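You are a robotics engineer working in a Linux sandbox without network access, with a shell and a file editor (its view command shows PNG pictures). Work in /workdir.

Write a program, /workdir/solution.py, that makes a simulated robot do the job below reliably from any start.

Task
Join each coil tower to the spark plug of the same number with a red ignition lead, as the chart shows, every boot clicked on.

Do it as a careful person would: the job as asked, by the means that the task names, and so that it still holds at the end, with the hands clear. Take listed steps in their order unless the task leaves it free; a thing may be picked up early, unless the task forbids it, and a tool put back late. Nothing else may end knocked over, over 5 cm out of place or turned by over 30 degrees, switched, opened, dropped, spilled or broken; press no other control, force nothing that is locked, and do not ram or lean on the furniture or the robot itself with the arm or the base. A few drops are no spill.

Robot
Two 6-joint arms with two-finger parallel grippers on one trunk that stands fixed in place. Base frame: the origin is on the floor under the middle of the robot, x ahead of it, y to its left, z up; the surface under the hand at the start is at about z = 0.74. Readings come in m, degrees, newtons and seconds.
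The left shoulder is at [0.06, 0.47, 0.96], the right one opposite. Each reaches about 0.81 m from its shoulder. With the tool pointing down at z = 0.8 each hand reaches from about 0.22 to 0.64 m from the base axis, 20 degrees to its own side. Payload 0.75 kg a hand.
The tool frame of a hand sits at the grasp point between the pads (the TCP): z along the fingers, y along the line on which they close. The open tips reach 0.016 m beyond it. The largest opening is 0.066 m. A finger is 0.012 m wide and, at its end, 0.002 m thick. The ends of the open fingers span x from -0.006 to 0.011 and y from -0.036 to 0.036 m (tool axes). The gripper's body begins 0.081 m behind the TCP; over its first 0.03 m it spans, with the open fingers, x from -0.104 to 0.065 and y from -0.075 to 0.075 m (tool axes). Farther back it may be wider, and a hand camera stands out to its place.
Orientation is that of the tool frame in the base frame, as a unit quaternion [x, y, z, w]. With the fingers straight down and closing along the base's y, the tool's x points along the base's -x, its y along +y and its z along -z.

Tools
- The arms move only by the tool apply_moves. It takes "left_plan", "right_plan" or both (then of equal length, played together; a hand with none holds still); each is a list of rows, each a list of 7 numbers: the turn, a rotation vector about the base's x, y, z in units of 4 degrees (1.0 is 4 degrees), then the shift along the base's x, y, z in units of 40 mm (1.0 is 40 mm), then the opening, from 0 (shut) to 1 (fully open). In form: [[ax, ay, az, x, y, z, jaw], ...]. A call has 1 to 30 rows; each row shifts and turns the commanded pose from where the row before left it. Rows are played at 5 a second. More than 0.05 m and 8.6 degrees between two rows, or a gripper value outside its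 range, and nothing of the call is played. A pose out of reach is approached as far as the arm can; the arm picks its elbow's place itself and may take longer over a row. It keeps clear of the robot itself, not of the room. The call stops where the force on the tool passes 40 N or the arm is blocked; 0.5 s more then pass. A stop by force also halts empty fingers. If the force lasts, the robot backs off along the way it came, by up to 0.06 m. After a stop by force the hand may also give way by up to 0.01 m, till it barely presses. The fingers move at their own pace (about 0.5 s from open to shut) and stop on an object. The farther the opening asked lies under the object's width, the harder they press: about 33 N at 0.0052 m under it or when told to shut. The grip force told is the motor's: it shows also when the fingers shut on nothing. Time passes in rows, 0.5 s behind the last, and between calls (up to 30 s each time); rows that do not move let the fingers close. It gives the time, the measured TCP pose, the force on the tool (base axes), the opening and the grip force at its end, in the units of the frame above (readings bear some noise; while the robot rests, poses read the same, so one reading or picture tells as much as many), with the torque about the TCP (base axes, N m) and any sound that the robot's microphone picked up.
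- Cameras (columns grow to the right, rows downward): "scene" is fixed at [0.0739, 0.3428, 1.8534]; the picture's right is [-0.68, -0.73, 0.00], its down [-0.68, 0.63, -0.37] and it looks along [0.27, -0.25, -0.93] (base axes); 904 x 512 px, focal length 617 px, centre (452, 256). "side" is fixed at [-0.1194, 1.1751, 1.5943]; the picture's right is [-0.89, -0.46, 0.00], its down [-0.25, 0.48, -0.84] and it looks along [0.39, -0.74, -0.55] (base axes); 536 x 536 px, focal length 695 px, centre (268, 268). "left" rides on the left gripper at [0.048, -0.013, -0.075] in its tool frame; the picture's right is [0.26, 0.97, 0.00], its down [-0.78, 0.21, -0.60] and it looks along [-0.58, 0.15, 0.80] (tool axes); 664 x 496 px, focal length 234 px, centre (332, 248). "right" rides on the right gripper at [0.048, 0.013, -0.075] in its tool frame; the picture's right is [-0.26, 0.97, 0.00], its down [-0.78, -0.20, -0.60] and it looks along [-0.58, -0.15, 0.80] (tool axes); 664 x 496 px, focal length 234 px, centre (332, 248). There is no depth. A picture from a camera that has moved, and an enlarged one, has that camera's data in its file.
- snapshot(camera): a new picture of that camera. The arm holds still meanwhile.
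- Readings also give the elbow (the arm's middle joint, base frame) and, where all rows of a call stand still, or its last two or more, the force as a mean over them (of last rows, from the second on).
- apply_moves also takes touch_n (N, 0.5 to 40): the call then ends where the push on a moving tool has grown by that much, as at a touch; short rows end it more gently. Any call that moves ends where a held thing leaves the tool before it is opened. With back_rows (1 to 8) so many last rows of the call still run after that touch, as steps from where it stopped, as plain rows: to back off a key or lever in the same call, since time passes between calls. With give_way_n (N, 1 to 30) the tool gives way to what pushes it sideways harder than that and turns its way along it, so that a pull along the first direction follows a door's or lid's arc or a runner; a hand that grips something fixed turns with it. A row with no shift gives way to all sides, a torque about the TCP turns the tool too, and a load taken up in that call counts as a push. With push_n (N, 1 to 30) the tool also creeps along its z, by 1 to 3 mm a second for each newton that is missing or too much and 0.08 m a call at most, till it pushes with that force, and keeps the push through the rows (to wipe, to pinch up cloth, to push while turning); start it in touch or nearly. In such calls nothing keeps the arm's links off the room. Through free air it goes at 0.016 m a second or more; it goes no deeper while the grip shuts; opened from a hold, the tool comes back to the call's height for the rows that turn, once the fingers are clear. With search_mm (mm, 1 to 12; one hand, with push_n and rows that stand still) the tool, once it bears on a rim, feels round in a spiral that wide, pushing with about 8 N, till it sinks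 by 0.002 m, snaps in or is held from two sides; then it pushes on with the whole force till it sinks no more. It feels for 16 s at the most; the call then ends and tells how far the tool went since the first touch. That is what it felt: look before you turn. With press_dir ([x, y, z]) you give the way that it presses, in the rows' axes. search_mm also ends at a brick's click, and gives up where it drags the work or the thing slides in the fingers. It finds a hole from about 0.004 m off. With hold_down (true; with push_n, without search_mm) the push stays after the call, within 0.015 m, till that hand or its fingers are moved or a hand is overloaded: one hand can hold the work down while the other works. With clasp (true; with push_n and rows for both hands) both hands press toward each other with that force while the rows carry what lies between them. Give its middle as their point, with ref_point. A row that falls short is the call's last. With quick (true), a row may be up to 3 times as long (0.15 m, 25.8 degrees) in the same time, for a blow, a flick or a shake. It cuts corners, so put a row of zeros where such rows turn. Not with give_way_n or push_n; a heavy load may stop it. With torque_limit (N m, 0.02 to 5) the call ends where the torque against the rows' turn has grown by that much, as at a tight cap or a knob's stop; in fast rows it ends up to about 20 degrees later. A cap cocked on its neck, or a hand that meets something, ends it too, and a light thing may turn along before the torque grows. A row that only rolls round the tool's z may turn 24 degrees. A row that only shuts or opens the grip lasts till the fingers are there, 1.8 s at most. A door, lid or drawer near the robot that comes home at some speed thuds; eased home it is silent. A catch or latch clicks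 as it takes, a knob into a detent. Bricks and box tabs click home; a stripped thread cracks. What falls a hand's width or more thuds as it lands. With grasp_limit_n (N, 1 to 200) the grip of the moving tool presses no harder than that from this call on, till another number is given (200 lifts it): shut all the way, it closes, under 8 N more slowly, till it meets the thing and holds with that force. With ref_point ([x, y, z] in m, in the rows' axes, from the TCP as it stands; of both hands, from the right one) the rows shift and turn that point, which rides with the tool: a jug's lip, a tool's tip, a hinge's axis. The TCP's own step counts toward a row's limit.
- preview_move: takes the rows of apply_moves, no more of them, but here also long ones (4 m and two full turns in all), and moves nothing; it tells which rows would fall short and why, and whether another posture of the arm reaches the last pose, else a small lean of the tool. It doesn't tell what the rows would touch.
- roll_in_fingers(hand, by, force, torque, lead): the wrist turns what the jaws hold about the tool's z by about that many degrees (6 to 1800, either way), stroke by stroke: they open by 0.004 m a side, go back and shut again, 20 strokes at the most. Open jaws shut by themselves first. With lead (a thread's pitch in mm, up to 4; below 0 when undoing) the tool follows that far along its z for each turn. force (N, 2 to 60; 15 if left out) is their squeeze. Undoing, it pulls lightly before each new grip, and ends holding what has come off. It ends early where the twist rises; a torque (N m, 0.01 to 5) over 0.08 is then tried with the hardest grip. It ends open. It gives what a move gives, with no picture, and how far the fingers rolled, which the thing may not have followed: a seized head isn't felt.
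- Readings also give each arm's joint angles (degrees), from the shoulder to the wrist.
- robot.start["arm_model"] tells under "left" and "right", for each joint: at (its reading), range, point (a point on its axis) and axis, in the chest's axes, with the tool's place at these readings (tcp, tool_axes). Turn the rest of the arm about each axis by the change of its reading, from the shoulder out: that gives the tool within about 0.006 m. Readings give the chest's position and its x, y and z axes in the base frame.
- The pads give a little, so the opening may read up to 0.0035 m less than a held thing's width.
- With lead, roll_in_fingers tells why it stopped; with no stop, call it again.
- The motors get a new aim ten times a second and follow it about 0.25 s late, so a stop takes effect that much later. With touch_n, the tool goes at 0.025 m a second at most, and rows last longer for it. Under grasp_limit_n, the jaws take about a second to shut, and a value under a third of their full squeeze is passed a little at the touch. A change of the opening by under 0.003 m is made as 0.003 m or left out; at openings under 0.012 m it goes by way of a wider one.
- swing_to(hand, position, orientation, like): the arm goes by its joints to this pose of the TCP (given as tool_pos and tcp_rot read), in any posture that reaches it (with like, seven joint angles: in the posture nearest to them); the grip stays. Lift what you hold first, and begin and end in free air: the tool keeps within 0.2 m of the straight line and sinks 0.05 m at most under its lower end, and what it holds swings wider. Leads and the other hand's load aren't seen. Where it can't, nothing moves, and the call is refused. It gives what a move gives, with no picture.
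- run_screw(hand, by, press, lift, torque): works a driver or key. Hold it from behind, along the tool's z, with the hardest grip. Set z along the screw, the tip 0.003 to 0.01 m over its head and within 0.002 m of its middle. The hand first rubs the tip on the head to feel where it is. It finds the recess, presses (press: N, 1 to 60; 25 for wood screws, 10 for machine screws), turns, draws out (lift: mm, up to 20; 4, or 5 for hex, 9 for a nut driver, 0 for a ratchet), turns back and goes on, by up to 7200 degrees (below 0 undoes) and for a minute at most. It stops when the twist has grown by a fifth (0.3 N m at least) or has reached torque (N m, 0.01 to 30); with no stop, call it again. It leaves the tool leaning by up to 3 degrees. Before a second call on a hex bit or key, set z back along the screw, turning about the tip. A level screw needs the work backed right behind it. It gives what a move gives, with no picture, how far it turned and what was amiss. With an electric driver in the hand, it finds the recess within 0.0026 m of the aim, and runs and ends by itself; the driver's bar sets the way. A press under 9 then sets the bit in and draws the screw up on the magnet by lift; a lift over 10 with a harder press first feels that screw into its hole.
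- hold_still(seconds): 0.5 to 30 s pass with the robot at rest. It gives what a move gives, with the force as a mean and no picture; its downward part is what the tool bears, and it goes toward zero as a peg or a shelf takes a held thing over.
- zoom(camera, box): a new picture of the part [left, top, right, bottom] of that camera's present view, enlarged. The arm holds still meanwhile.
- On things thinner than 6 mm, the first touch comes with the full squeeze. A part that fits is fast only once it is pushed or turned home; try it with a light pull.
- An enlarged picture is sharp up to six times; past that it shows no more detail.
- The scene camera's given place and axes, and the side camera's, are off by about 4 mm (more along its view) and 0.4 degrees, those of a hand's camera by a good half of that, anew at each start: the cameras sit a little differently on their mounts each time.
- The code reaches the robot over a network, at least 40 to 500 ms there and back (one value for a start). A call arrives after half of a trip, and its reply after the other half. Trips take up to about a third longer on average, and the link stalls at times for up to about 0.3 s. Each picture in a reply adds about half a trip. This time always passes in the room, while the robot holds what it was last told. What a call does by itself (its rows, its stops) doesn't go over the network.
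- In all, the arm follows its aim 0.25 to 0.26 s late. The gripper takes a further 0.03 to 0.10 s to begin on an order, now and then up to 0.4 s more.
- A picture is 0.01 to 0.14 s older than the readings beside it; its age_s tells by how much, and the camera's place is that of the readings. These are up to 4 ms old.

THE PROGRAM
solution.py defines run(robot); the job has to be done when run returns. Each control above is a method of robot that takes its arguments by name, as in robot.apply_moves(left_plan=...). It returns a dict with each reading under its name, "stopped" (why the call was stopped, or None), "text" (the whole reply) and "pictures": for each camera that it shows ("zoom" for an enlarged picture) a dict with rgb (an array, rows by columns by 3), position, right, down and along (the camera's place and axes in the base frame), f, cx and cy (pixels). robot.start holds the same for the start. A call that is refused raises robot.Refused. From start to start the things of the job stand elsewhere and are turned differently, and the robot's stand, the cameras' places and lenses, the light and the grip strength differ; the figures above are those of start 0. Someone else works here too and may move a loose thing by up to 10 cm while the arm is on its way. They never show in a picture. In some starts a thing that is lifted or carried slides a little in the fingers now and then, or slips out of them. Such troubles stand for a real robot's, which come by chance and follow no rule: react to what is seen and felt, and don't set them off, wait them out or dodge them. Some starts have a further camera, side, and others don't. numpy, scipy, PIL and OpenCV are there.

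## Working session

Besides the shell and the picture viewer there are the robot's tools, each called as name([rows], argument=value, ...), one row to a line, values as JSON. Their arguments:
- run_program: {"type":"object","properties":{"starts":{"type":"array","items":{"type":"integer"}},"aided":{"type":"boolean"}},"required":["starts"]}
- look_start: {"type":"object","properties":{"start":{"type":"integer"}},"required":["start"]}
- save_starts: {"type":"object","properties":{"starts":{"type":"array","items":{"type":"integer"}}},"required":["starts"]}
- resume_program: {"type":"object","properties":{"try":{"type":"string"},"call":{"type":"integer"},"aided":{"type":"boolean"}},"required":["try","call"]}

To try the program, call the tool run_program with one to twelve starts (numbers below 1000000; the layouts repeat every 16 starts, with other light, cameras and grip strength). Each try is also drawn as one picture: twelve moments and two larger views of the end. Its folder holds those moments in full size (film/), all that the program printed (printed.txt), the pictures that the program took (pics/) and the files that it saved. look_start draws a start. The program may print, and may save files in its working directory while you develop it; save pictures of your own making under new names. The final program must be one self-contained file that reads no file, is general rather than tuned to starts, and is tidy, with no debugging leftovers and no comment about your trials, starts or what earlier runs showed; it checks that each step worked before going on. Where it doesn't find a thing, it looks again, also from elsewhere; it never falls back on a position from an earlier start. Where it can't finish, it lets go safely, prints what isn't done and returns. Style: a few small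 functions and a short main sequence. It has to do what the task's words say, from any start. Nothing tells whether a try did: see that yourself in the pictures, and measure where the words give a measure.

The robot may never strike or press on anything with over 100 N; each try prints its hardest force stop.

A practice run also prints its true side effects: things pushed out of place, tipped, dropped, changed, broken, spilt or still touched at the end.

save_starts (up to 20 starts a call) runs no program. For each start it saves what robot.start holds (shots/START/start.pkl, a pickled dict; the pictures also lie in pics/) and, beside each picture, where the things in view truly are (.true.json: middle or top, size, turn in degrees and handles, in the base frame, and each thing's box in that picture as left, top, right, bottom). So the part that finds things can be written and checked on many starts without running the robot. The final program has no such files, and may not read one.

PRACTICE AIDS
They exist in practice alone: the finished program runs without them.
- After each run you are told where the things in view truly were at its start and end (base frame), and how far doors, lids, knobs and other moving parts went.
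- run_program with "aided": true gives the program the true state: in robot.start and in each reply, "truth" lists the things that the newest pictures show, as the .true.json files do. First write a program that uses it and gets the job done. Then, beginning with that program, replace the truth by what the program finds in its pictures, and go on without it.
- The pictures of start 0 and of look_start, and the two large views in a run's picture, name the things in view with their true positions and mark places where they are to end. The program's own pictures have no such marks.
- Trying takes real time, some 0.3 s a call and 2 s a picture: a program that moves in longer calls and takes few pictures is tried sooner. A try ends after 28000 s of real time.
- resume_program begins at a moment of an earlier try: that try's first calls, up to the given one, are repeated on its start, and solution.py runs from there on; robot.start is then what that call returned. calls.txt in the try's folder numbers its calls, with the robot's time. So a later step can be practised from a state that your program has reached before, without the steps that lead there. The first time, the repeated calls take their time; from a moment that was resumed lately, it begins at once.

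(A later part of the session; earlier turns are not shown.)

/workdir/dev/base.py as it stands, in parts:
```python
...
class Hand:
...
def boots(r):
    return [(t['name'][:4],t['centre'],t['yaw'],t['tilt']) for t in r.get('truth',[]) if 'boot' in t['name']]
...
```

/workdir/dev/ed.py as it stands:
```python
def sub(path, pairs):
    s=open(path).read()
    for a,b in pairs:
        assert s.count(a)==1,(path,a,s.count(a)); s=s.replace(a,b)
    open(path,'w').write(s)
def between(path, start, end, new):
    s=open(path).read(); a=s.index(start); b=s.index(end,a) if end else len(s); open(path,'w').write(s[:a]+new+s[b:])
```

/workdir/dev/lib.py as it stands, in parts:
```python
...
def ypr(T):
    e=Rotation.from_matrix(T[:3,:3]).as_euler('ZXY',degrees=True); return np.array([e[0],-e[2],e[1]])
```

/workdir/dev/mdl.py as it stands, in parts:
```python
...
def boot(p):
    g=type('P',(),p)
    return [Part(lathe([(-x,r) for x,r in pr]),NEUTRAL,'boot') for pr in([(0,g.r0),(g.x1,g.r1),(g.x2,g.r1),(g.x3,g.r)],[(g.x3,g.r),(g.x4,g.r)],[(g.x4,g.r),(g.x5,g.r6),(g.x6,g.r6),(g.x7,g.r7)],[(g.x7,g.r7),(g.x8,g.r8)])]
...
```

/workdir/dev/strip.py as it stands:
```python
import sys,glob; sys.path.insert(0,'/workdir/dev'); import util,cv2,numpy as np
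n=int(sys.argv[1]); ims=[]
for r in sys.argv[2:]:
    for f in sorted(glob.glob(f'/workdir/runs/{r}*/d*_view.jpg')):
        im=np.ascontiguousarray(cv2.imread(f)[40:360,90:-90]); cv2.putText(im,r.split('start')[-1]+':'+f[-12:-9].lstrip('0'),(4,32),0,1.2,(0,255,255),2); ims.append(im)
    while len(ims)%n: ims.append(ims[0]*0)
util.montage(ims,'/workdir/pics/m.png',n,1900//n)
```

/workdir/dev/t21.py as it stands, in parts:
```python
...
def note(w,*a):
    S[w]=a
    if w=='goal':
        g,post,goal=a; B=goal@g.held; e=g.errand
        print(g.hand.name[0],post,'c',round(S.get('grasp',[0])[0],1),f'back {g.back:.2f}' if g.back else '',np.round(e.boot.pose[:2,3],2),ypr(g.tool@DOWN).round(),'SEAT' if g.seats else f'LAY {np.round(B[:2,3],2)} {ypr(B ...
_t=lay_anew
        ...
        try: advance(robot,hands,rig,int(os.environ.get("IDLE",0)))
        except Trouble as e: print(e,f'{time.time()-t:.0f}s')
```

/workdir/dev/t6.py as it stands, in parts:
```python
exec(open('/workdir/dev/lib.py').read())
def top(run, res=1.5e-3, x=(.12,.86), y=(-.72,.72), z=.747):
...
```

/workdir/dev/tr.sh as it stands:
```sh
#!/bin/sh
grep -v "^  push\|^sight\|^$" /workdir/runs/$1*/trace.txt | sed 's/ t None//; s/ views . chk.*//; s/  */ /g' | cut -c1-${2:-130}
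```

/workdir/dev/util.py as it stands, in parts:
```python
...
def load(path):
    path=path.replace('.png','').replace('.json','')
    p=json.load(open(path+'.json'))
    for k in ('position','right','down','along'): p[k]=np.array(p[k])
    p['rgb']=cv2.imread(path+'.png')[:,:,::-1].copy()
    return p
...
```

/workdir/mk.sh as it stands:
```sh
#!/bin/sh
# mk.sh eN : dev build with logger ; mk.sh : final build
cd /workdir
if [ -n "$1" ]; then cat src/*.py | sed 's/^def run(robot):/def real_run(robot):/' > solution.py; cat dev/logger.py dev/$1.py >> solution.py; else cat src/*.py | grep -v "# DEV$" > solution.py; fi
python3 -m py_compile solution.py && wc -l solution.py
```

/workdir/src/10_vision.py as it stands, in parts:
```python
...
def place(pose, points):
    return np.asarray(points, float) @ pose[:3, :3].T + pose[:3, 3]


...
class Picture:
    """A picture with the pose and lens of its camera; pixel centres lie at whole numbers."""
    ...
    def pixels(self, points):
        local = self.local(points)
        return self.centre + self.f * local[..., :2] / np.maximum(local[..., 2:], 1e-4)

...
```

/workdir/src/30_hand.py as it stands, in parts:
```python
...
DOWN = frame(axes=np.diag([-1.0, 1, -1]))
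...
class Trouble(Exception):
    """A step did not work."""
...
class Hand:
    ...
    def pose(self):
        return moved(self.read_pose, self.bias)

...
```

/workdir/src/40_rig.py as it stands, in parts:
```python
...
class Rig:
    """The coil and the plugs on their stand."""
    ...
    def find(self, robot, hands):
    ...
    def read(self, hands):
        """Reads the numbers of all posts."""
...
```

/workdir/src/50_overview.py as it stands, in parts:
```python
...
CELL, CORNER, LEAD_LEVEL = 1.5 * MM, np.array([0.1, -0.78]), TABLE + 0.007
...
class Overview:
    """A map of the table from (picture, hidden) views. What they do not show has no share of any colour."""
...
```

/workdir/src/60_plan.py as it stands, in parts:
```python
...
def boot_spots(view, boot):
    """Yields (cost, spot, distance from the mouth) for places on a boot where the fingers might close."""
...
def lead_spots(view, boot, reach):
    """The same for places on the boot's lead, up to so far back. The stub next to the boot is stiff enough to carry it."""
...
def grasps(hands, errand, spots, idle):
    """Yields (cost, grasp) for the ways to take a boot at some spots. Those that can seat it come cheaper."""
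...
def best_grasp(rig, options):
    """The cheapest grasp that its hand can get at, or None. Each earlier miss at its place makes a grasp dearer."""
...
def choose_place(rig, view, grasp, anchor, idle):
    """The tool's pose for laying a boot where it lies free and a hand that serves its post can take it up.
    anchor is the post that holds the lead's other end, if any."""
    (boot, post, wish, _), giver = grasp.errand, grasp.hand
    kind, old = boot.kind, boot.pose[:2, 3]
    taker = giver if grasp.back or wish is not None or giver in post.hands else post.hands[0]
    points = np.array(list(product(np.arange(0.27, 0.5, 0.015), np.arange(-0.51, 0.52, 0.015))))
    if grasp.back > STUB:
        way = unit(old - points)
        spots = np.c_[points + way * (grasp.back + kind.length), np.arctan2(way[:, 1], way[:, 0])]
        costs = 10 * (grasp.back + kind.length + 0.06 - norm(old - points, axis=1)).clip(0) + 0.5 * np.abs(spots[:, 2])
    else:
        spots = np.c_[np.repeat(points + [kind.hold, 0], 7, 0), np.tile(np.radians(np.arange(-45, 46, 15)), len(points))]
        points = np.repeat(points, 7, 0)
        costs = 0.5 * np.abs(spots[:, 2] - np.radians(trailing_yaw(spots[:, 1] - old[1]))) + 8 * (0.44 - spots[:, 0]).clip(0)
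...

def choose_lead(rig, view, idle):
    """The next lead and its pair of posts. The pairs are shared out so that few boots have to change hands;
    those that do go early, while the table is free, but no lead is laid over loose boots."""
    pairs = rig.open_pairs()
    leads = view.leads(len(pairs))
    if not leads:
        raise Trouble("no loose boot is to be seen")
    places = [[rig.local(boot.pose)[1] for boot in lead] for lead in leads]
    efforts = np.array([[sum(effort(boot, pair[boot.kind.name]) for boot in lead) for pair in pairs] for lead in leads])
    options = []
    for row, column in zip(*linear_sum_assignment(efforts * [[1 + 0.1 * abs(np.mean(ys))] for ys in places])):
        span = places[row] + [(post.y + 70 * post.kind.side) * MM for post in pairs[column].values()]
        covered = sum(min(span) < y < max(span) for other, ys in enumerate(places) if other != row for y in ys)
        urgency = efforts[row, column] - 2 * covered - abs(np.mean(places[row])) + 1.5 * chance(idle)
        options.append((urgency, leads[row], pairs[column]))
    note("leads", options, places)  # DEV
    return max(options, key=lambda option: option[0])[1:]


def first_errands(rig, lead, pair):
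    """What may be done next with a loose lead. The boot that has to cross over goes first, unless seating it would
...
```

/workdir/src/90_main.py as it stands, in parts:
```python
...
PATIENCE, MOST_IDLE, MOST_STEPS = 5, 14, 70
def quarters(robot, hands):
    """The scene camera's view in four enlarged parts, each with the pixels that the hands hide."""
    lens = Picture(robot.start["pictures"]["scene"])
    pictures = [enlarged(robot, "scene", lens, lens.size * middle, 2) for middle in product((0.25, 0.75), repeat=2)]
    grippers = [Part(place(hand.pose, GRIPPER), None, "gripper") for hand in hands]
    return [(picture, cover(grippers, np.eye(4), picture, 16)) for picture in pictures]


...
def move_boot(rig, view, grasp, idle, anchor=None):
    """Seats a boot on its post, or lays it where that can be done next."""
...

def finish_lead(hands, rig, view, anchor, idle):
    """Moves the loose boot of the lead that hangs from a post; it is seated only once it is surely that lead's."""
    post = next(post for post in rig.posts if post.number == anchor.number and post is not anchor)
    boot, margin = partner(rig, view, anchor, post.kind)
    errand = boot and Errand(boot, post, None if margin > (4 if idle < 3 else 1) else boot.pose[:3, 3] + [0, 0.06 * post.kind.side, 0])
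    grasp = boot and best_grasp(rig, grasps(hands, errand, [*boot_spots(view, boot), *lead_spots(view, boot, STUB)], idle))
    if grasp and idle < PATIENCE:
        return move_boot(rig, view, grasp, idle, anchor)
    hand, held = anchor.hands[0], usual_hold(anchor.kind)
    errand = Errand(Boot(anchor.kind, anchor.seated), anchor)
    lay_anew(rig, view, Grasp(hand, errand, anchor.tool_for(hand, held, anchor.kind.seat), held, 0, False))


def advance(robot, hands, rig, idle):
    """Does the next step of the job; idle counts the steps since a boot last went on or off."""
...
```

View /workdir/pics/m.png

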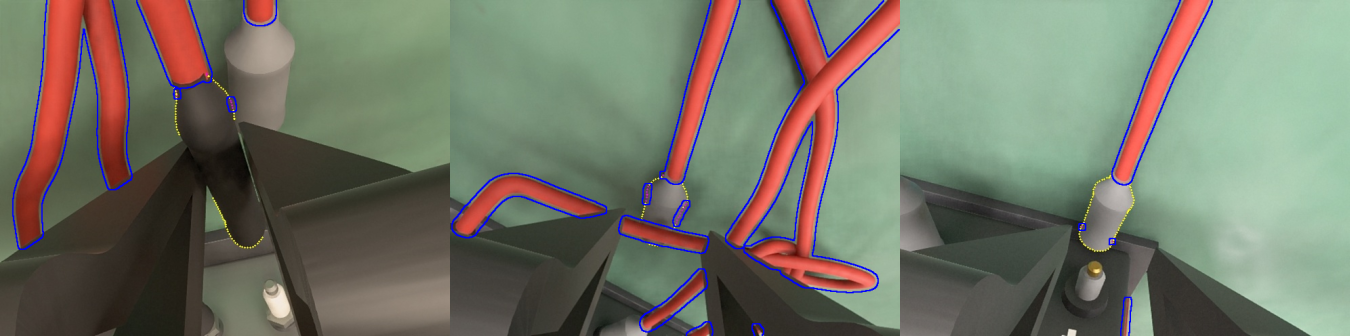

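```bash
cd /workdir && cat dev/lib.py | head -20; cat > dev/t26.py <<'E'
"""planner test on maps rebuilt from dNNN_view.jpg: RUN:N:booted(t3,p3):idle[:misses]"""
exec(open('/workdir/dev/lib.py').read())
import types,os
S={}
def note(w,*a):
    S[w]=a
    if w=='goal':
        g,post,goal=a; B=goal@g.held; e=g.errand; rig.misses.append(g.tool[:3,3])
        print('  ',g.hand.name[0],post,'c',round(S.get('grasp',[0])[0],1),f'back {g.back:.3f}' if g.back else '',np.round(e.boot.pose[:2,3],2),ypr(g.tool@DOWN).round(),'SEAT' if g.seats else f'LAY {np.round(B[:2,3],2)} {ypr(B)[0]:.0f}','' if e.wish is None else f'wish {np.round(e.wish[:2],2)}',end=' '); raise Trouble('')
_t=lay_anew
def lay_anew(*a): print('   ANEW',end=' '); _t(*a)
for arg in sys.argv[1:]:
    run,n,booted,idle,count=arg.split(':'); start=int(run.split('start')[1])
    st=pickle.load(open(f'/workdir/shots/{start%16}/start.pkl','rb')); robot=types.SimpleNamespace(start=st,snapshot=lambda camera:st)
    hands=[Hand(robot,k) for k in('left','right')]; rig=Rig(); rig.find(robot,hands)
    for p,k in zip(rig.posts,(4,1,3,2,1,2,3,4)): p.number=k; p.booted=p.clicked=f'{p.kind.name[0]}{k}' in booted
    c=cv2.imread(glob.glob(f'/workdir/runs/{run}/d{int(n):03d}_view.jpg')[0]); f=c.astype(int)
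    c=cv2.inpaint(c,cv2.dilate(((f[...,1]>165)&((f[...,1]-f[...,2]>45)&(f[...,0]>f[...,1]-25)|(f[...,1]-f[...,0]>60)&(f[...,2]>f[...,1]-25))).astype(np.uint8),np.ones((3,3))),2,cv2.INPAINT_TELEA)
    im=np.zeros((520,1040,3),np.uint8); im[130:500,120:-120]=c; im=np.ascontiguousarray(im[::-1,::-1,::-1])
    p=Picture(st['pictures']['scene']); p.f*=2; p.centre=p.centre*2; p.size=p.size*2
    G=np.array([[100,100],[100,900],[400,100],[400,900.]]); H=cv2.getPerspectiveTransform(np.float32(G[:,::-1]),np.float32(p.pixels(np.c_[G*CELL+CORNER,[LEAD_LEVEL]*4])))
    p.rgb=np.float32(cv2.warpPerspective(im,H,tuple(p.size))); view=Overview([(p,np.zeros(p.size[::-1],bool))],rig); survey=lambda *a:view
    print(arg,[(b.kind.name[0],b.pose[:2,3].round(2).tolist()) for b in view.boots])
    for i in range(int(count)):
        t=time.time()
        try: advance(robot,hands,rig,int(idle)+i)
        except Trouble as e: print(e,f'{time.time()-t:.0f}s')
E
python3 dev/t26.py 033_start111:25:t3p3:1:4 033_start123:40:t3p3t4p4p2:0:3 033_start119:103:t1p1t4p4p3:0:3 033_start119:75:t1p1t4p4p3:0:3 033_start119:136:t1p1t4p4p3t3p2:0:3 033_start119:18::1:3 033_start119:14x 2>&1 | cut -c1-200 | head -40
```

```text
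import sys,glob,pickle,json,time; sys.path.insert(0,'/workdir/dev')
exec(''.join(open(f).read() for f in sorted(glob.glob('/workdir/src/*.py'))))
import util
np.set_printoptions(precision=3,suppress=True,linewidth=200)
def bgr(pic,gamma=.7): return np.ascontiguousarray((255*(pic.rgb/255)**gamma).astype(np.uint8)[:,:,::-1])
def draw(parts,T,pic,hid=None,im=None,gamma=.7):
    if im is None: im=bgr(pic,gamma)
    e=outline(parts,T,pic,hid)
    if len(e.points):
        t,w=match(e,T,pic,pic.blurred(.8),3);J,m=misfit(T,pic,e,t)
        for q,a,b in zip(pic.pixels(place(T,e.points[:,:3])),w,m): cv2.circle(im,tuple(np.round(q).astype(int)),1,(0,255,255) if a>.3 and abs(b)<1.2 else (255,0,255),-1)
    return im
def pic(f): return Picture(util.load(f))
def ypr(T):
    e=Rotation.from_matrix(T[:3,:3]).as_euler('ZXY',degrees=True); return np.array([e[0],-e[2],e[1]])
033_start111:25:t3p3:1:4 [('t', [0.46, -0.36]), ('t', [0.43, 0.39]), ('p', [0.5, -0.41]), ('p', [0.44, -0.07]), ('p', [0.46, 0.36]), ('t', [0.52, 0.13]), ('t', [0.49, 0.14]), ('t', [0.56, -0.23]), ('t
   l tower 4 c 0.0  [0.49 0.14] [-0. 22.  0.] SEAT   4s
   l tower 4 c -0.1  [0.49 0.14] [-0. 22.  0.] SEAT   4s
   r plug 4 c 2.8  [ 0.44 -0.07] [-38.  22.   0.] LAY [ 0.36 -0.04] 15 wish [ 0.32 -0.03]  4s
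   l tower 4 c 2.9 back 0.030 [0.49 0.14] [-10.  22. -10.] LAY [0.52 0.39] 45   4s
033_start123:40:t3p3t4p4p2:0:3 [('p', [0.59, 0.36]), ('t', [0.6, 0.42]), ('t', [0.58, -0.27]), ('t', [0.5, -0.09]), ('t', [0.53, 0.03]), ('t', [0.53, 0.12]), ('t', [0.49, -0.09])]
   r tower 2 c 2.4 back 0.018 [ 0.5  -0.09] [-12.  22.   0.] LAY [ 0.49 -0.01] 15 wish [ 0.5  -0.03]  1s
   r tower 2 c 2.8 back 0.018 [ 0.5  -0.09] [-12.  22.   0.] LAY [ 0.49 -0.01] 15 wish [ 0.5  -0.03]  1s
   r tower 2 c 3.2 back 0.018 [ 0.5  -0.09] [-12.  22.   0.] LAY [ 0.49 -0.01] 15 wish [ 0.5  -0.03]  1s
033_start119:103:t1p1t4p4p3:0:3 [('t', [0.4, -0.25]), ('p', [0.44, -0.45]), ('t', [0.42, -0.03]), ('t', [0.51, 0.18])]
   l tower 3 c 1.8  [ 0.42 -0.03] [ 22.  22. -22.] SEAT   1s
   r tower 3 c 2.7 back 0.018 [ 0.42 -0.03] [19. 22.  0.] LAY [ 0.44 -0.34] -45   1s
   r tower 3 c 1.6  [ 0.42 -0.03] [ 22.  30. -22.] SEAT   1s
033_start119:75:t1p1t4p4p3:0:3 [('t', [0.42, 0.03]), ('p', [0.38, -0.23]), ('t', [0.4, -0.04]), ('t', [0.51, 0.18]), ('t', [0.39, -0.03])]
   l tower 3 c 2.5  [ 0.4  -0.04] [-0. 22.  0.] LAY [0.35 0.02] 15 wish [0.4  0.02]  1s
   l tower 3 c 4.7 back 0.030 [ 0.4  -0.04] [-0. 22.  0.] LAY [ 0.37 -0.09] -45 wish [0.4  0.02]  1s
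   r tower 3 c 3.2  [ 0.4  -0.04] [-0. 10.  0.] LAY [ 0.38 -0.09] -0 wish [0.4  0.02]  1s
033_start119:136:t1p1t4p4p3t3p2:0:3 [('t', [0.37, 0.02]), ('t', [0.51, 0.18]), ('t', [0.38, 0.0]), ('t', [0.47, -0.06])]
   l tower 2 c 1.2  [0.37 0.02] [30. 22.  0.] LAY [0.38 0.2 ] 30 wish [0.37 0.08]  1s
   l tower 2 c 3.2 back 0.018 [0.37 0.02] [30. 22.  0.] LAY [0.38 0.2 ] 30 wish [0.37 0.08]  1s
   l tower 2 c 1.9  [0.37 0.02] [30. 22.  0.] LAY [0.38 0.2 ] 30 wish [0.37 0.08]  1s
033_start119:18::1:3 [('t', [0.53, 0.28]), ('t', [0.43, -0.25]), ('p', [0.57, -0.34]), ('p', [0.42, -0.06]), ('t', [0.55, -0.28]), ('p', [0.4, -0.3]), ('t', [0.41, 0.25]), ('p', [0.43, 0.22]), ('t', [
   l plug 1 c 1.3  [0.43 0.22] [-22.  22.   0.] SEAT   4s
   l plug 1 c 1.2  [0.43 0.22] [-22.  22.   0.] SEAT   4s
   l tower 1 c 3.6  [0.41 0.25] [-38.  22.   0.] LAY [0.43 0.33] 15 wish [0.29 0.29]  4s
Traceback (most recent call last):
  File "/workdir/dev/t26.py", line 13, in <module>
    run,n,booted,idle,count=arg.split(':'); start=int(run.split('start')[1])
    ^^^^^^^^^^^^^^^^^^^^^^^
ValueError: not enough values to unpack (expected 5, got 2)
```

```bash
cd /workdir && python3 - <<'E'
exec(open('dev/ed.py').read())
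sub('src/60_plan.py',[('''    taker = giver if grasp.back or wish is not None or giver in post.hands else post.hands[0]
''','''    if grasp.back and wish is None:
        wish = place(post.pose, [-0.06, 0, 0])
    taker = giver if wish is not None or giver in post.hands else post.hands[0]
''')])
E
python3 dev/t26.py 033_start111:25:t3p3:1:4 033_start123:40:t3p3t4p4p2:3:1 033_start119:103:t1p1t4p4p3:0:2 033_start119:89:t1p1t4p4:0:4 033_start119:33:p1:0:3 2>&1 | cut -c1-160 | head -40; grep -B28 -A24 "PRESS_ON" runs/033_start118/trace.txt | grep -v "^--" | awk 'NR%2==0 || !/push/' | sed 's/  */ /g' | cut -c1-120
```

```text
033_start111:25:t3p3:1:4 [('t', [0.46, -0.36]), ('t', [0.43, 0.39]), ('p', [0.5, -0.41]), ('p', [0.44, -0.07]), ('p', [0.46, 0.36]), ('t', [0.52, 0.13]), ('t', 
   l tower 4 c 0.0  [0.49 0.14] [-0. 22.  0.] SEAT   4s
   l tower 4 c -0.1  [0.49 0.14] [-0. 22.  0.] SEAT   3s
   r plug 4 c 2.8  [ 0.44 -0.07] [-38.  22.   0.] LAY [ 0.36 -0.04] 15 wish [ 0.32 -0.03]  4s
   l tower 4 c 2.9 back 0.030 [0.49 0.14] [-10.  22. -10.] LAY [0.46 0.2 ] 15   4s
033_start123:40:t3p3t4p4p2:3:1 [('p', [0.59, 0.36]), ('t', [0.6, 0.42]), ('t', [0.58, -0.27]), ('t', [0.5, -0.09]), ('t', [0.53, 0.03]), ('t', [0.53, 0.12]), ('
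   r tower 2 c 3.1 back 0.018 [ 0.5  -0.09] [-12.  30.   0.] LAY [ 0.47 -0.01] 15 wish [ 0.5  -0.03]  1s
033_start119:103:t1p1t4p4p3:0:2 [('t', [0.4, -0.25]), ('p', [0.44, -0.45]), ('t', [0.42, -0.03]), ('t', [0.51, 0.18])]
   l tower 3 c 1.8  [ 0.42 -0.03] [ 22.  22. -22.] SEAT   1s
   r tower 3 c 2.7 back 0.018 [ 0.42 -0.03] [19. 22.  0.] LAY [0.35 0.02] 30   1s
033_start119:89:t1p1t4p4:0:4 [('p', [0.44, -0.45]), ('t', [0.39, -0.25]), ('t', [0.51, 0.18]), ('t', [0.44, -0.05]), ('t', [0.18, -0.38]), ('t', [0.18, -0.3])]
the lead is not to be had 3s
the lead is not to be had 3s
the lead is not to be had 3s
the lead is not to be had 3s
033_start119:33:p1:0:3 [('t', [0.43, -0.25]), ('t', [0.49, 0.22]), ('p', [0.57, -0.34]), ('p', [0.46, 0.01]), ('p', [0.4, -0.3]), ('t', [0.41, 0.14]), ('t', [0.
   l tower 1 c 2.2  [0.49 0.22] [ 37.  -0. -22.] LAY [0.49 0.27] 15 wish [0.49 0.28]  2s
   l tower 1 c 2.9 back 0.030 [0.49 0.22] [ 37.  22. -10.] LAY [0.49 0.27] 15 wish [0.49 0.28]  2s
   l tower 1 c 3.0  [0.49 0.22] [ 37.  -0. -22.] LAY [0.49 0.27] 15 wish [0.49 0.28]  2s
 push 444 32 [29.4 4.5 1.7] [0.8 0.7 0.4] [-31.6 -5.8 -0.6] 0.0167 

VIEW 60 call 454 t None t1.00 views 4 chk +1.00 +1.00 +1.00 +1.00 +1.00 +1.00 +1.00
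partner 61 [11.3] totals [ 0. 48.7] len 0.486
grasp r tower 2 c 0.0 [ 0.37 -0.24] [-52. 22. 0.] SEAT
lying 62 0.78 0.83 [ 1.3 -1.1 2.3] [-2.1 0.7 0. ] False
down 460 [ 1.3 -3. -1.5] [-0.6 0. -0.6] z 0.7593 w 0.0296 [-2.2 -1.3 4.2]
lifted 462 z 0.8333 w 0.0198 [-0.5 -0.6 -3.5]
held 63 0 0.82 [-1.3 -0.5 2.3] [-1.5 1.1 0. ] 0.0
aim 64 tower 2 0.81 [-0.7 1.2 0.5] [-0. -0.4 -0.1]
 push 474 4 [7.5 0.5 0.9] [-0.1 0. 8.6] [-8. -5.4 1.6] 0.0198 
 push 476 8 [11.3 1.6 2.6] [0.2 0.3 8.4] [-11.9 -5.3 1.2] 0.0194 
 push 478 12 [12.3 2.4 2.7] [0.2 0.2 8.3] [-16.3 -4.1 2.6] 0.0194 
 push 480 16 [13.5 3. 2.7] [0.3 0.2 8.4] [-17.6 -1.7 1.4] 0.0194 
 push 482 20 [14.8 3.8 2.7] [0.5 0.3 8.1] [-28.9 -10. 0.5] 0.0194 
 push 484 24 [15.3 4. 2.4] [0.5 0.3 8.1] [-28.6 -10.6 2. ] 0.0194 
 push 486 28 [16. 4.1 2.1] [0.6 0.4 8. ] [-26.2 -8.5 -0.2] 0.0194 
STOP 487 stopped in row 2 (right hand): the arm was blocked; the commanded pose is now the measured one
 push 488 0 [15.9 1.2 2. ] [0.3 0.3 7.8] [-5.1 -9.6 0.3] 0.0194 
PRESS_ON tower 2
 push 500 2 [11.5 -2.5 0.6] [-0.3 -0.2 0. ] [-5. 0.7 1.1] 0.0061 
 push 502 6 [11.5 -2.3 0.3] [-0.4 -0.3 -0.1] [-9. 3.4 1. ] 0.0061 
 push 504 10 [11.7 -2.4 -0.1] [-0.4 -0.4 -0.2] [-13.5 4. -0.5] 0.0061 
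 push 506 14 [11.8 -2.3 -0.3] [-0.5 -0.4 -0.1] [-19.5 6.2 0.1] 0.0057 
 push 508 18 [12.1 -2.2 -0.4] [-0.5 -0.4 -0.1] [-21.1 4.3 -0.2] 0.0057 
 push 510 22 [12.5 -1.9 -0.6] [-0.3 -0.4 0. ] [-25. 6.9 -0.1] 0.0057 
 push 512 26 [12.8 -1.7 -0.8] [-0.3 -0.4 0. ] [-23.5 4.1 -1.2] 0.0057 
 push 514 30 [13.3 -1.7 -0.8] [-0.4 -0.3 0.2] [-25.8 6.2 -1.2] 0.0057 
 push 516 34 [13.4 -1.8 -0.7] [-0.5 -0.1 0.2] [-28.6 10.1 -1.5] 0.0057 
 push 518 38 [13.8 -1.8 -0.7] [-0.6 0.1 0.3] [-33.1 11.9 -1.9] 0.0057 
 push 520 42 [14.5 -2. -0.7] [-1. 0.2 0.5] [-33.4 14.5 -2.7] 0.0057 
 push 522 44 [15. -2.1 -0.5] [-1.2 0.3 0.6] [-32.2 10.6 -4. ] 0.0057 
 push 524 44 [15.5 -2. -0.6] [-1.3 0.5 0.6] [-33.8 13.4 -3.8] 0.0057 
 push 526 44 [15.8 -2. -0.8] [-1.4 0.6 0.8] [-31.4 13.7 -2.8] 0.0057 
STOP 528 stopped in row 2 (left hand): the arm was blocked (hand on something outside); the commanded pose is now the me
PRESS_ON tower 2
 push 542 4 [14.4 -1.9 2.6] [ 0.2 0.1 -0.7] [-6.5 3.1 1.6] 0.0057 
 push 544 8 [14.6 -1.3 2.4] [ 0.4 -0. -0.5] [-11.5 5.8 1.3] 0.0057 
 push 546 12 [14.9 -1.6 2.6] [ 0.4 0.1 -0.6] [-15.1 5. 1.1] 0.0057 
 push 548 16 [15.2 -1. 2. ] [ 0.6 -0. -0.4] [-20.9 7.9 1.2] 0.0057 
 push 550 20 [16.8 -0.6 1.7] [ 0.6 0.1 -0.6] [-18.6 -2.3 -0.3] 0.0057 snap
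 push 552 0 [16.1 -0.7 1.7] [ 0.7 -0.2 -0.6] [-3.4 3. 1.9] 0.0057 
All four leads are clicked on.
```

```bash
cd /workdir && python3 - <<'E'
exec(open('dev/ed.py').read())
sub('src/60_plan.py',[('''def choose_lead(rig, view, idle):
    """The next lead and its pair of posts. The pairs are shared out so that few boots have to change hands;
    those that do go early, while the table is free, but no lead is laid over loose boots."""''',
'''def rank_leads(rig, view, idle):
    """The loose leads in their order, each with its pair of posts. The pairs are shared out so that few boots have
    to change hands; those that do go early, while the table is free, but no lead is laid over loose boots."""'''),
('    return max(options, key=lambda option: option[0])[1:]','    return [option[1:] for option in sorted(options, key=lambda option: -option[0])]')])
between('src/90_main.py','    options = []\n    for errand in first_errands','def finish_lead','''    for lead, pair in rank_leads(rig, view, idle):
        options = []
        for errand in first_errands(rig, lead, pair):
            options += grasps(hands, errand, [*boot_spots(view, errand.boot), *lead_spots(view, errand.boot, 0.2)], idle)
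        grasp = best_grasp(rig, options)
        if grasp:
            return move_boot(rig, view, grasp, idle) if (idle + 1) % PATIENCE or grasp.back else lay_anew(rig, view, grasp)
    raise Trouble("no lead is to be had")


''')
E
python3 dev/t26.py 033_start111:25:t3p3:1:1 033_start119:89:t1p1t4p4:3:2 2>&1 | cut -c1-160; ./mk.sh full
```

```text
033_start111:25:t3p3:1:1 [('t', [0.46, -0.36]), ('t', [0.43, 0.39]), ('p', [0.5, -0.41]), ('p', [0.44, -0.07]), ('p', [0.46, 0.36]), ('t', [0.52, 0.13]), ('t', 
   l tower 4 c 0.0  [0.49 0.14] [-0. 22.  0.] SEAT   4s
033_start119:89:t1p1t4p4:3:2 [('p', [0.44, -0.45]), ('t', [0.39, -0.25]), ('t', [0.51, 0.18]), ('t', [0.44, -0.05]), ('t', [0.18, -0.38]), ('t', [0.18, -0.3])]
   r tower 2 c 1.7  [ 0.39 -0.25] [ 22.  22. -10.] LAY [0.35 0.  ] 45 wish [0.4  0.03]  4s
   ANEW    r plug 2 c 2.7  [ 0.44 -0.45] [-8. 10. 10.] LAY [ 0.42 -0.48] 30 wish [ 0.32 -0.49]  4s
1475 solution.py
```

run_program(starts=[111,119,123,113,116,122,127,134,135,139])

```text
start 111: the program ran to its end; ended at 841 s after 627 calls; force stops 2, the hardest at 40 N; side effects: none; picture: runs/034_start111/film.png
truly, at the start (base frame, m): red ignition lead middle [0.353, 0.311, 0.75]; grey coil boot middle [0.454, 0.409, 0.751], turned 144.0 degrees; black plug boot middle [0.473, 0.383, 0.749], turned 116.0 degrees; red ignition lead middle [0.349, 0.254, 0.746]; grey coil boot middle [0.462, 0.16, 0.75], turned -142.0 degrees; black plug boot middle [0.409, 0.117, 0.749], turned -144.0 degrees; red ignition lead middle [0.34, -0.178, 0.744]; grey coil boot middle [0.486, -0.136, 0.75], turned -86.0 degrees; black plug boot middle [0.483, -0.201, 0.749], turned -86.0 degrees; red ignition lead middle [0.345, -0.467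, 0.744]; grey coil boot middle [0.453, -0.361, 0.75], turned -57.0 degrees; black plug boot middle [0.481, -0.419, 0.749], turned -57.0 degrees
truly, at the end (base frame, m): red ignition lead middle [0.377, 0.01, 0.785]; grey coil boot middle [0.507, 0.095, 0.79], turned 90.0 degrees; black plug boot middle [0.51, -0.065, 0.791], turned 88.0 degrees; red ignition lead middle [0.39, -0.035, 0.775]; grey coil boot middle [0.507, 0.135, 0.79], turned -89.0 degrees; black plug boot middle [0.51, -0.2, 0.79], turned -91.0 degrees; red ignition lead middle [0.373, -0.053, 0.764]; grey coil boot middle [0.507, 0.054, 0.789], turned -87.0 degrees; black plug boot middle [0.51, -0.155, 0.79], turned -91.0 degrees; red ignition lead middle [0.367, -0.05, 0.767]; grey coil boot middle [0.507, 0.015, 0.79], turned -89.0 degrees; black plug boot middle [0.51, -0.11, 0.79], turned -90.0 degrees
views 18 snaps 9 | the boot lies out of the hand's way | the boot lies out of the hand's way | HOIST tower 4 | the grasp failed | STOP 429 stopped in row 2 (right hand): the force on the too | TAKE_OFF tower 1 | STOP 621 stopped in row 2 (right hand): the force on the too | All four leads are clicked on.
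snap at 24 26 18 26 18 34 20 20 32 | held by tail 0

start 119: the program ran to its end; ended at 666 s after 458 calls; force stops 0; side effects: none; picture: runs/034_start119/film.png
truly, at the start (base frame, m): red ignition lead middle [0.308, 0.353, 0.744]; grey coil boot middle [0.459, 0.372, 0.75], turned -95.0 degrees; black plug boot middle [0.446, 0.309, 0.749], turned -95.0 degrees; red ignition lead middle [0.433, 0.355, 0.749]; grey coil boot middle [0.574, 0.306, 0.75], turned -123.0 degrees; black plug boot middle [0.532, 0.257, 0.749], turned -123.0 degrees; red ignition lead middle [0.275, -0.19, 0.744]; grey coil boot middle [0.417, -0.244, 0.75], turned -123.0 degrees; black plug boot middle [0.375, -0.293, 0.749], turned -123.0 degrees; red ignition lead middle [0.404, -0.368, 0.744]; grey coil boot middle [0.536, -0.294, 0.75], turned -72.0 degrees; black plug boot middle [0.548, -0.357, 0.749], turned -72.0 degrees
truly, at the end (base frame, m): red ignition lead middle [0.326, 0.012, 0.766]; grey coil boot middle [0.457, 0.135, 0.79], turned -89.0 degrees; black plug boot middle [0.46, -0.065, 0.79], turned -90.0 degrees; red ignition lead middle [0.334, -0.041, 0.769]; grey coil boot middle [0.457, 0.095, 0.79], turned -90.0 degrees; black plug boot middle [0.459, -0.199, 0.79], turned -92.0 degrees; red ignition lead middle [0.322, -0.053, 0.769]; grey coil boot middle [0.457, 0.055, 0.79], turned -89.0 degrees; black plug boot middle [0.46, -0.155, 0.79], turned -91.0 degrees; red ignition lead middle [0.316, -0.053, 0.772]; grey coil boot middle [0.457, 0.015, 0.79], turned -91.0 degrees; black plug boot middle [0.46, -0.11, 0.79], turned -90.0 degrees
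views 11 snaps 8 | All four leads are clicked on.
snap at 32 26 20 0 24 22 26 22 | held by tail 0

start 123: the program ran to its end; ended at 642 s after 458 calls; force stops 0; side effects: none; picture: runs/034_start123/film.png
truly, at the start (base frame, m): red ignition lead middle [0.426, 0.422, 0.744]; grey coil boot middle [0.577, 0.43, 0.75], turned -99.0 degrees; black plug boot middle [0.559, 0.368, 0.749], turned -99.0 degrees; red ignition lead middle [0.32, 0.297, 0.744]; grey coil boot middle [0.466, 0.257, 0.75], turned -117.0 degrees; black plug boot middle [0.43, 0.204, 0.749], turned -117.0 degrees; red ignition lead middle [0.321, -0.361, 0.748]; grey coil boot middle [0.416, -0.248, 0.751], turned -49.0 degrees; black plug boot middle [0.43, -0.271, 0.75], turned -40.0 degrees; red ignition lead middle [0.421, -0.333, 0.744]; grey coil boot middle [0.564, -0.278, 0.75], turned -81.0 degrees; black plug boot middle [0.562, -0.345, 0.749], turned -78.0 degrees
truly, at the end (base frame, m): red ignition lead middle [0.391, -0.005, 0.783]; grey coil boot middle [0.507, 0.095, 0.79], turned -89.0 degrees; black plug boot middle [0.51, -0.064, 0.79], turned -92.0 degrees; red ignition lead middle [0.391, -0.037, 0.77]; grey coil boot middle [0.507, 0.134, 0.79], turned -89.0 degrees; black plug boot middle [0.51, -0.2, 0.79], turned -92.0 degrees; red ignition lead middle [0.373, -0.053, 0.762]; grey coil boot middle [0.507, 0.054, 0.789], turned -87.0 degrees; black plug boot middle [0.51, -0.155, 0.79], turned -91.0 degrees; red ignition lead middle [0.369, -0.064, 0.769]; grey coil boot middle [0.507, 0.015, 0.79], turned -89.0 degrees; black plug boot middle [0.51, -0.11, 0.79], turned -90.0 degrees
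views 11 snaps 8 | the boot does not lie right in the fingers | All four leads are clicked on.
snap at 36 28 16 30 26 34 22 32 | held by tail 0

start 113: the program ran to its end; ended at 528 s after 396 calls; force stops 0; side effects: none; picture: runs/034_start113/film.png
truly, at the start (base frame, m): red ignition lead middle [0.353, 0.367, 0.744]; grey coil boot middle [0.505, 0.359, 0.75], turned -105.0 degrees; black plug boot middle [0.481, 0.299, 0.749], turned -105.0 degrees; red ignition lead middle [0.302, 0.156, 0.744]; grey coil boot middle [0.444, 0.103, 0.75], turned -122.0 degrees; black plug boot middle [0.403, 0.053, 0.749], turned -122.0 degrees; red ignition lead middle [0.309, -0.188, 0.744]; grey coil boot middle [0.447, -0.249, 0.75], turned -126.0 degrees; black plug boot middle [0.403, -0.297, 0.749], turned -126.0 degrees; red ignition lead middle [0.409, -0.5, 0.744]; grey coil boot middle [0.531, -0.411, 0.75], turned -66.0 degrees; black plug boot middle [0.551, -0.472, 0.749], turned -66.0 degrees
truly, at the end (base frame, m): red ignition lead middle [0.39, -0.084, 0.774]; grey coil boot middle [0.507, 0.085, 0.79], turned -89.0 degrees; black plug boot middle [0.51, -0.25, 0.79], turned -92.0 degrees; red ignition lead middle [0.369, -0.039, 0.764]; grey coil boot middle [0.507, 0.045, 0.79], turned -90.0 degrees; black plug boot middle [0.51, -0.115, 0.79], turned -91.0 degrees; red ignition lead middle [0.372, -0.098, 0.766]; grey coil boot middle [0.507, 0.005, 0.79], turned -89.0 degrees; black plug boot middle [0.51, -0.205, 0.79], turned -91.0 degrees; red ignition lead middle [0.379, -0.078, 0.785]; grey coil boot middle [0.507, -0.035, 0.79], turned -90.0 degrees; black plug boot middle [0.51, -0.16, 0.79], turned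 -91.0 degrees
views 9 snaps 8 | All four leads are clicked on.
snap at 26 24 16 24 24 28 26 20 | held by tail 0

start 116: the program ran to its end; ended at 587 s after 472 calls; force stops 0; side effects: none; picture: runs/034_start116/film.png
truly, at the start (base frame, m): red ignition lead middle [0.46, 0.42, 0.744]; grey coil boot middle [0.608, 0.451, 0.75], turned -90.0 degrees; black plug boot middle [0.6, 0.387, 0.749], turned -91.0 degrees; red ignition lead middle [0.383, 0.297, 0.744]; grey coil boot middle [0.517, 0.367, 0.75], turned -74.0 degrees; black plug boot middle [0.527, 0.305, 0.749], turned -73.0 degrees; red ignition lead middle [0.454, -0.195, 0.744]; grey coil boot middle [0.608, -0.216, 0.75], turned -129.0 degrees; black plug boot middle [0.562, -0.261, 0.749], turned -129.0 degrees; red ignition lead middle [0.305, -0.369, 0.744]; grey coil boot middle [0.456, -0.364, 0.75], turned -100.0 degrees; black plug boot middle [0.438, -0.425, 0.749], turned -100.0 degrees
truly, at the end (base frame, m): red ignition lead middle [0.351, 0.033, 0.772]; grey coil boot middle [0.457, 0.145, 0.79], turned -89.0 degrees; black plug boot middle [0.46, -0.014, 0.79], turned -92.0 degrees; red ignition lead middle [0.338, -0.031, 0.774]; grey coil boot middle [0.457, 0.064, 0.79], turned -87.0 degrees; black plug boot middle [0.46, -0.059, 0.79], turned -92.0 degrees; red ignition lead middle [0.36, -0.001, 0.767]; grey coil boot middle [0.457, 0.185, 0.79], turned -89.0 degrees; black plug boot middle [0.46, -0.15, 0.79], turned -91.0 degrees; red ignition lead middle [0.346, 0.005, 0.785]; grey coil boot middle [0.457, 0.105, 0.79], turned -89.0 degrees; black plug boot middle [0.46, -0.104, 0.79], turned -92.0 degrees
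views 13 snaps 8 | the boot lies out of the hand's way | the boot lies out of the hand's way | All four leads are clicked on.
snap at 18 26 20 34 20 32 24 14 | held by tail 0

start 122: the program ran to its end; ended at 536 s after 424 calls; force stops 0; side effects: none; picture: runs/034_start122/film.png
truly, at the start (base frame, m): red ignition lead middle [0.429, 0.337, 0.744]; grey coil boot middle [0.566, 0.4, 0.75], turned -77.0 degrees; black plug boot middle [0.573, 0.336, 0.749], turned -77.0 degrees; red ignition lead middle [0.298, 0.111, 0.744]; grey coil boot middle [0.419, 0.201, 0.75], turned -65.0 degrees; black plug boot middle [0.439, 0.139, 0.749], turned -65.0 degrees; red ignition lead middle [0.338, -0.143, 0.746]; grey coil boot middle [0.487, -0.168, 0.75], turned -112.0 degrees; black plug boot middle [0.452, -0.238, 0.75], turned -118.0 degrees; red ignition lead middle [0.45, -0.243, 0.744]; grey coil boot middle [0.596, -0.286, 0.75], turned -118.0 degrees; black plug boot middle [0.559, -0.339, 0.749], turned -118.0 degrees
truly, at the end (base frame, m): red ignition lead middle [0.391, -0.006, 0.784]; grey coil boot middle [0.507, 0.095, 0.79], turned -89.0 degrees; black plug boot middle [0.51, -0.064, 0.79], turned -92.0 degrees; red ignition lead middle [0.391, -0.037, 0.77]; grey coil boot middle [0.507, 0.134, 0.79], turned -88.0 degrees; black plug boot middle [0.51, -0.199, 0.79], turned -92.0 degrees; red ignition lead middle [0.373, -0.053, 0.762]; grey coil boot middle [0.507, 0.054, 0.79], turned -87.0 degrees; black plug boot middle [0.51, -0.155, 0.79], turned -91.0 degrees; red ignition lead middle [0.369, -0.065, 0.768]; grey coil boot middle [0.507, 0.015, 0.79], turned -89.0 degrees; black plug boot middle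 [0.51, -0.11, 0.79], turned -90.0 degrees
views 10 snaps 8 | All four leads are clicked on.
snap at 20 26 20 26 26 16 20 42 | held by tail 0

start 127: the program ran to its end; ended at 2476 s after 1574 calls; force stops 1, the hardest at 40 N; side effects: none; picture: runs/034_start127/film.png
truly, at the start (base frame, m): red ignition lead middle [0.353, 0.311, 0.75]; grey coil boot middle [0.454, 0.409, 0.751], turned 144.0 degrees; black plug boot middle [0.473, 0.383, 0.749], turned 116.0 degrees; red ignition lead middle [0.349, 0.254, 0.746]; grey coil boot middle [0.462, 0.16, 0.75], turned -142.0 degrees; black plug boot middle [0.409, 0.117, 0.749], turned -144.0 degrees; red ignition lead middle [0.34, -0.178, 0.744]; grey coil boot middle [0.486, -0.136, 0.75], turned -86.0 degrees; black plug boot middle [0.483, -0.201, 0.749], turned -86.0 degrees; red ignition lead middle [0.345, -0.467, 0.744]; grey coil boot middle [0.453, -0.361, 0.75], turned -57.0 degrees; black plug boot middle [0.481, -0.419, 0.749], turned -57.0 degrees
truly, at the end (base frame, m): red ignition lead middle [0.389, -0.019, 0.771]; grey coil boot middle [0.507, 0.094, 0.789], turned 94.0 degrees; black plug boot middle [0.509, -0.065, 0.79], turned 89.0 degrees; red ignition lead middle [0.39, -0.033, 0.78]; grey coil boot middle [0.507, 0.135, 0.79], turned -89.0 degrees; black plug boot middle [0.51, -0.2, 0.79], turned -90.0 degrees; red ignition lead middle [0.374, -0.034, 0.768]; grey coil boot middle [0.507, 0.055, 0.79], turned -90.0 degrees; black plug boot middle [0.51, -0.154, 0.79], turned -92.0 degrees; red ignition lead middle [0.368, -0.027, 0.77]; grey coil boot middle [0.507, 0.015, 0.79], turned -91.0 degrees; black plug boot middle [0.51, -0.11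, 0.79], turned -91.0 degrees
views 48 snaps 17 | TAKE_OFF tower 4 | the grasp failed | TAKE_OFF tower 4 | TAKE_OFF tower 4 | the grasp failed | TAKE_OFF tower 4 | the grasp failed | TAKE_OFF tower 4 | the grasp failed | TAKE_OFF tower 4 | TAKE_OFF tower 4 | All four leads are clicked on.
snap at 28 24 18 28 26 22 20 18 18 20 20 16 16 18 18 18 26 | held by tail 0

start 134: the program ran to its end; ended at 715 s after 528 calls; force stops 0; side effects: none; picture: runs/034_start134/film.png
truly, at the start (base frame, m): red ignition lead middle [0.325, 0.327, 0.746]; grey coil boot middle [0.464, 0.382, 0.75], turned -80.0 degrees; black plug boot middle [0.469, 0.325, 0.75], turned -78.0 degrees; red ignition lead middle [0.321, 0.257, 0.746]; grey coil boot middle [0.458, 0.196, 0.75], turned -125.0 degrees; black plug boot middle [0.421, 0.155, 0.749], turned -123.0 degrees; red ignition lead middle [0.335, -0.278, 0.744]; grey coil boot middle [0.485, -0.263, 0.75], turned -96.0 degrees; black plug boot middle [0.471, -0.326, 0.749], turned -96.0 degrees; red ignition lead middle [0.349, -0.5, 0.744]; grey coil boot middle [0.482, -0.426, 0.75], turned -72.0 degrees; black plug boot middle [0.493, -0.489, 0.749], turned -72.0 degrees
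truly, at the end (base frame, m): red ignition lead middle [0.318, 0.018, 0.768]; grey coil boot middle [0.457, 0.095, 0.79], turned -90.0 degrees; black plug boot middle [0.459, -0.065, 0.79], turned -91.0 degrees; red ignition lead middle [0.342, -0.023, 0.772]; grey coil boot middle [0.457, 0.135, 0.79], turned -88.0 degrees; black plug boot middle [0.46, -0.199, 0.79], turned -92.0 degrees; red ignition lead middle [0.322, -0.049, 0.764]; grey coil boot middle [0.457, 0.054, 0.79], turned -88.0 degrees; black plug boot middle [0.46, -0.155, 0.79], turned -91.0 degrees; red ignition lead middle [0.329, -0.036, 0.781]; grey coil boot middle [0.457, 0.015, 0.79], turned -89.0 degrees; black plug boot middle [0.46, -0.11, 0.79], turned -91.0 degrees
views 13 snaps 8 | STOP 403 stopped in row 2 (right hand): the arm was blocked; | PRESS_ON plug 1 | All four leads are clicked on.
snap at 26 28 18 30 18 32 34 26 | held by tail 1

start 135: the program ran to its end; ended at 965 s after 597 calls; force stops 0; side effects: none; picture: runs/034_start135/film.png
truly, at the start (base frame, m): red ignition lead middle [0.308, 0.353, 0.744]; grey coil boot middle [0.459, 0.372, 0.75], turned -95.0 degrees; black plug boot middle [0.446, 0.309, 0.749], turned -95.0 degrees; red ignition lead middle [0.433, 0.355, 0.749]; grey coil boot middle [0.574, 0.306, 0.75], turned -123.0 degrees; black plug boot middle [0.532, 0.257, 0.749], turned -123.0 degrees; red ignition lead middle [0.275, -0.19, 0.744]; grey coil boot middle [0.417, -0.244, 0.75], turned -123.0 degrees; black plug boot middle [0.375, -0.293, 0.749], turned -123.0 degrees; red ignition lead middle [0.404, -0.368, 0.744]; grey coil boot middle [0.536, -0.294, 0.75], turned -72.0 degrees; black plug boot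 middle [0.548, -0.357, 0.749], turned -72.0 degrees
truly, at the end (base frame, m): red ignition lead middle [0.319, 0.011, 0.765]; grey coil boot middle [0.457, 0.095, 0.79], turned -89.0 degrees; black plug boot middle [0.46, -0.065, 0.79], turned -90.0 degrees; red ignition lead middle [0.341, -0.037, 0.766]; grey coil boot middle [0.457, 0.134, 0.79], turned -88.0 degrees; black plug boot middle [0.46, -0.199, 0.79], turned -92.0 degrees; red ignition lead middle [0.323, -0.052, 0.771]; grey coil boot middle [0.457, 0.055, 0.789], turned -90.0 degrees; black plug boot middle [0.46, -0.155, 0.79], turned -91.0 degrees; red ignition lead middle [0.316, -0.054, 0.772]; grey coil boot middle [0.457, 0.015, 0.79], turned -90.0 degrees; black plug boot middle [0.46, -0.11, 0.79], turned -90.0 degrees
views 16 snaps 8 | the grasp failed | the boot does not lie right in the fingers | STOP 518 stopped in row 1 (left hand): the held thing left t | PRESS_ON tower 2 | there is no boot on tower 2 | the lead is caught | All four leads are clicked on.
snap at 26 18 20 26 26 20 26 24 | held by tail 1

start 139: the program ran to its end; ended at 567 s after 443 calls; force stops 1, the hardest at 40 N; side effects: none; picture: runs/034_start139/film.png
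truly, at the start (base frame, m): red ignition lead middle [0.426, 0.422, 0.744]; grey coil boot middle [0.577, 0.43, 0.75], turned -99.0 degrees; black plug boot middle [0.559, 0.368, 0.749], turned -99.0 degrees; red ignition lead middle [0.32, 0.297, 0.744]; grey coil boot middle [0.466, 0.257, 0.75], turned -117.0 degrees; black plug boot middle [0.43, 0.204, 0.749], turned -117.0 degrees; red ignition lead middle [0.321, -0.361, 0.748]; grey coil boot middle [0.416, -0.248, 0.751], turned -49.0 degrees; black plug boot middle [0.43, -0.271, 0.75], turned -40.0 degrees; red ignition lead middle [0.421, -0.333, 0.744]; grey coil boot middle [0.564, -0.278, 0.75], turned -81.0 degrees; black plug boot middle [0.562, -0.345, 0.749], turned -78.0 degrees
truly, at the end (base frame, m): red ignition lead middle [0.391, -0.004, 0.783]; grey coil boot middle [0.507, 0.094, 0.79], turned -89.0 degrees; black plug boot middle [0.51, -0.064, 0.79], turned -92.0 degrees; red ignition lead middle [0.391, -0.037, 0.77]; grey coil boot middle [0.507, 0.134, 0.79], turned -88.0 degrees; black plug boot middle [0.51, -0.199, 0.79], turned -92.0 degrees; red ignition lead middle [0.373, -0.053, 0.762]; grey coil boot middle [0.507, 0.054, 0.789], turned -87.0 degrees; black plug boot middle [0.51, -0.155, 0.79], turned -91.0 degrees; red ignition lead middle [0.369, -0.064, 0.768]; grey coil boot middle [0.507, 0.015, 0.79], turned -89.0 degrees; black plug boot middle [0.51, -0.11, 0.79], turned -90.0 degrees
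views 10 snaps 8 | STOP 219 stopped in row 2 (right hand): the force on the too | PRESS_ON plug 4 | All four leads are clicked on.
snap at 22 26 24 26 28 16 22 32 | held by tail 1
```

```bash
cd /workdir && cp -r src dev/src_ctx9b; cat > dev/tv.sh <<'E'
#!/bin/sh
# one line per view
/workdir/dev/tr.sh $1 110 | grep -v "^down\|^aim\|^held\|^lying" | sed -E 's/^lifted [0-9]+ z [0-9.]+ (w [0-9.]+).*/\1/; s/ [tp][01]\.[0-9]+//g' | awk '{printf "%s ; ", $0} END{print ""}' | sed 's/VIEW/\nV/g' | cut -c1-${2:-240}
E
chmod +x dev/tv.sh; dev/tv.sh 034_start119; python3 dev/strip.py 4 034_start119
```

```text
V 16 call 46 ; partner leads -1.1:#4[0.33 0.27] -4.0:#2[-0.26 -0.32] -4.1:#1[0.4 0.34] -1.9:#3[-0.23 -0.28] ; grasp l plug 4 c 1.1 [0.55 0.25] [-30. 22. 0.] LAY [ 0.42 -0.04] -30.0 ; w 0.011 ; 
V 18 call 69 ; partner leads -5.0:#4[ 0.29 -0.04] -1.9:#1[0.26 0.23] -6.0:#2[-0.26 -0.32] -3.9:#3[-0.23 -0.28] ; grasp l plug 1 c 1.0 [0.42 0.21] [-30. 22. 0.] SEAT ; w 0.011 ; 
V 22 call 119 ; partner 23 [ 3.8 3.7 62.1 75.8] totals [ 0. 4.2 74.6 90.1 56.2] len 0.48 ; grasp l tower 1 c 0.0 [0.42 0.17] [30. 22. 0.] SEAT ; w 0.0196 ; 
V 27 call 161 ; partner leads -2.0:#4[0.24 0.03] -6.0:#2[-0.26 -0.32] -3.9:#3[-0.23 -0.28] ; grasp l tower 4 c 0.0 [0.42 0.22] [52. 22. 0.] SEAT ; w 0.0191 ; 
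V 31 call 201 ; partner 32 [ 4. 60.7 45.6] totals [ 0. 74.7 57.8 56. ] len 0.51 ; grasp r plug 4 c 0.0 [ 0.44 -0.02] [-15. 22. 0.] SEAT ; w 0.0117 ; 
V 36 call 246 ; partner leads -4.0:#2[-0.26 -0.32] -1.9:#3[-0.23 -0.28] ; grasp r tower 3 c 2.1 wish [ 0.4 -0.01] [ 0.43 -0.25] [150. -0. -10.] LAY [0.4 0. ] -0.0 ; w 0.0196 ; 
V 38 call 274 ; partner leads -4.0:#2[-0.26 -0.32] 0.1:#3[ 0.02 -0.24] ; grasp r plug 3 c 0.0 [ 0.37 -0.26] [-38. 22. 0.] SEAT ; w 0.011 ; 
V 42 call 316 ; partner 43 [ 3.6 45.5] totals [ 0. 60.1 56.4] len 0.504 ; grasp l tower 3 c 0.0 [0.36 0.02] [45. 22. 0.] SEAT ; w 0.0185 ; 
V 47 call 356 ; partner leads -0.0:#2[-0.26 -0.32] ; grasp r tower 2 c 1.2 wish [0.4 0.04] [ 0.55 -0.28] [15. 30. 0.] LAY [0.38 0.02] 45.0 ; w 0.0187 ; 
V 49 call 378 ; partner leads 0.2:#2[ 0.04 -0.3 ] ; grasp r plug 2 c 0.0 [ 0.5 -0.32] [-22. 22. 0.] SEAT ; w 0.011 ; 
V 53 call 422 ; partner 54 [3.4] totals [ 0. 56.6] len 0.504 ; grasp l tower 2 c 0.0 [0.42 0.03] [22. 22. 0.] SEAT ; w 0.0189 ; All four leads are clicked on. ; 
```

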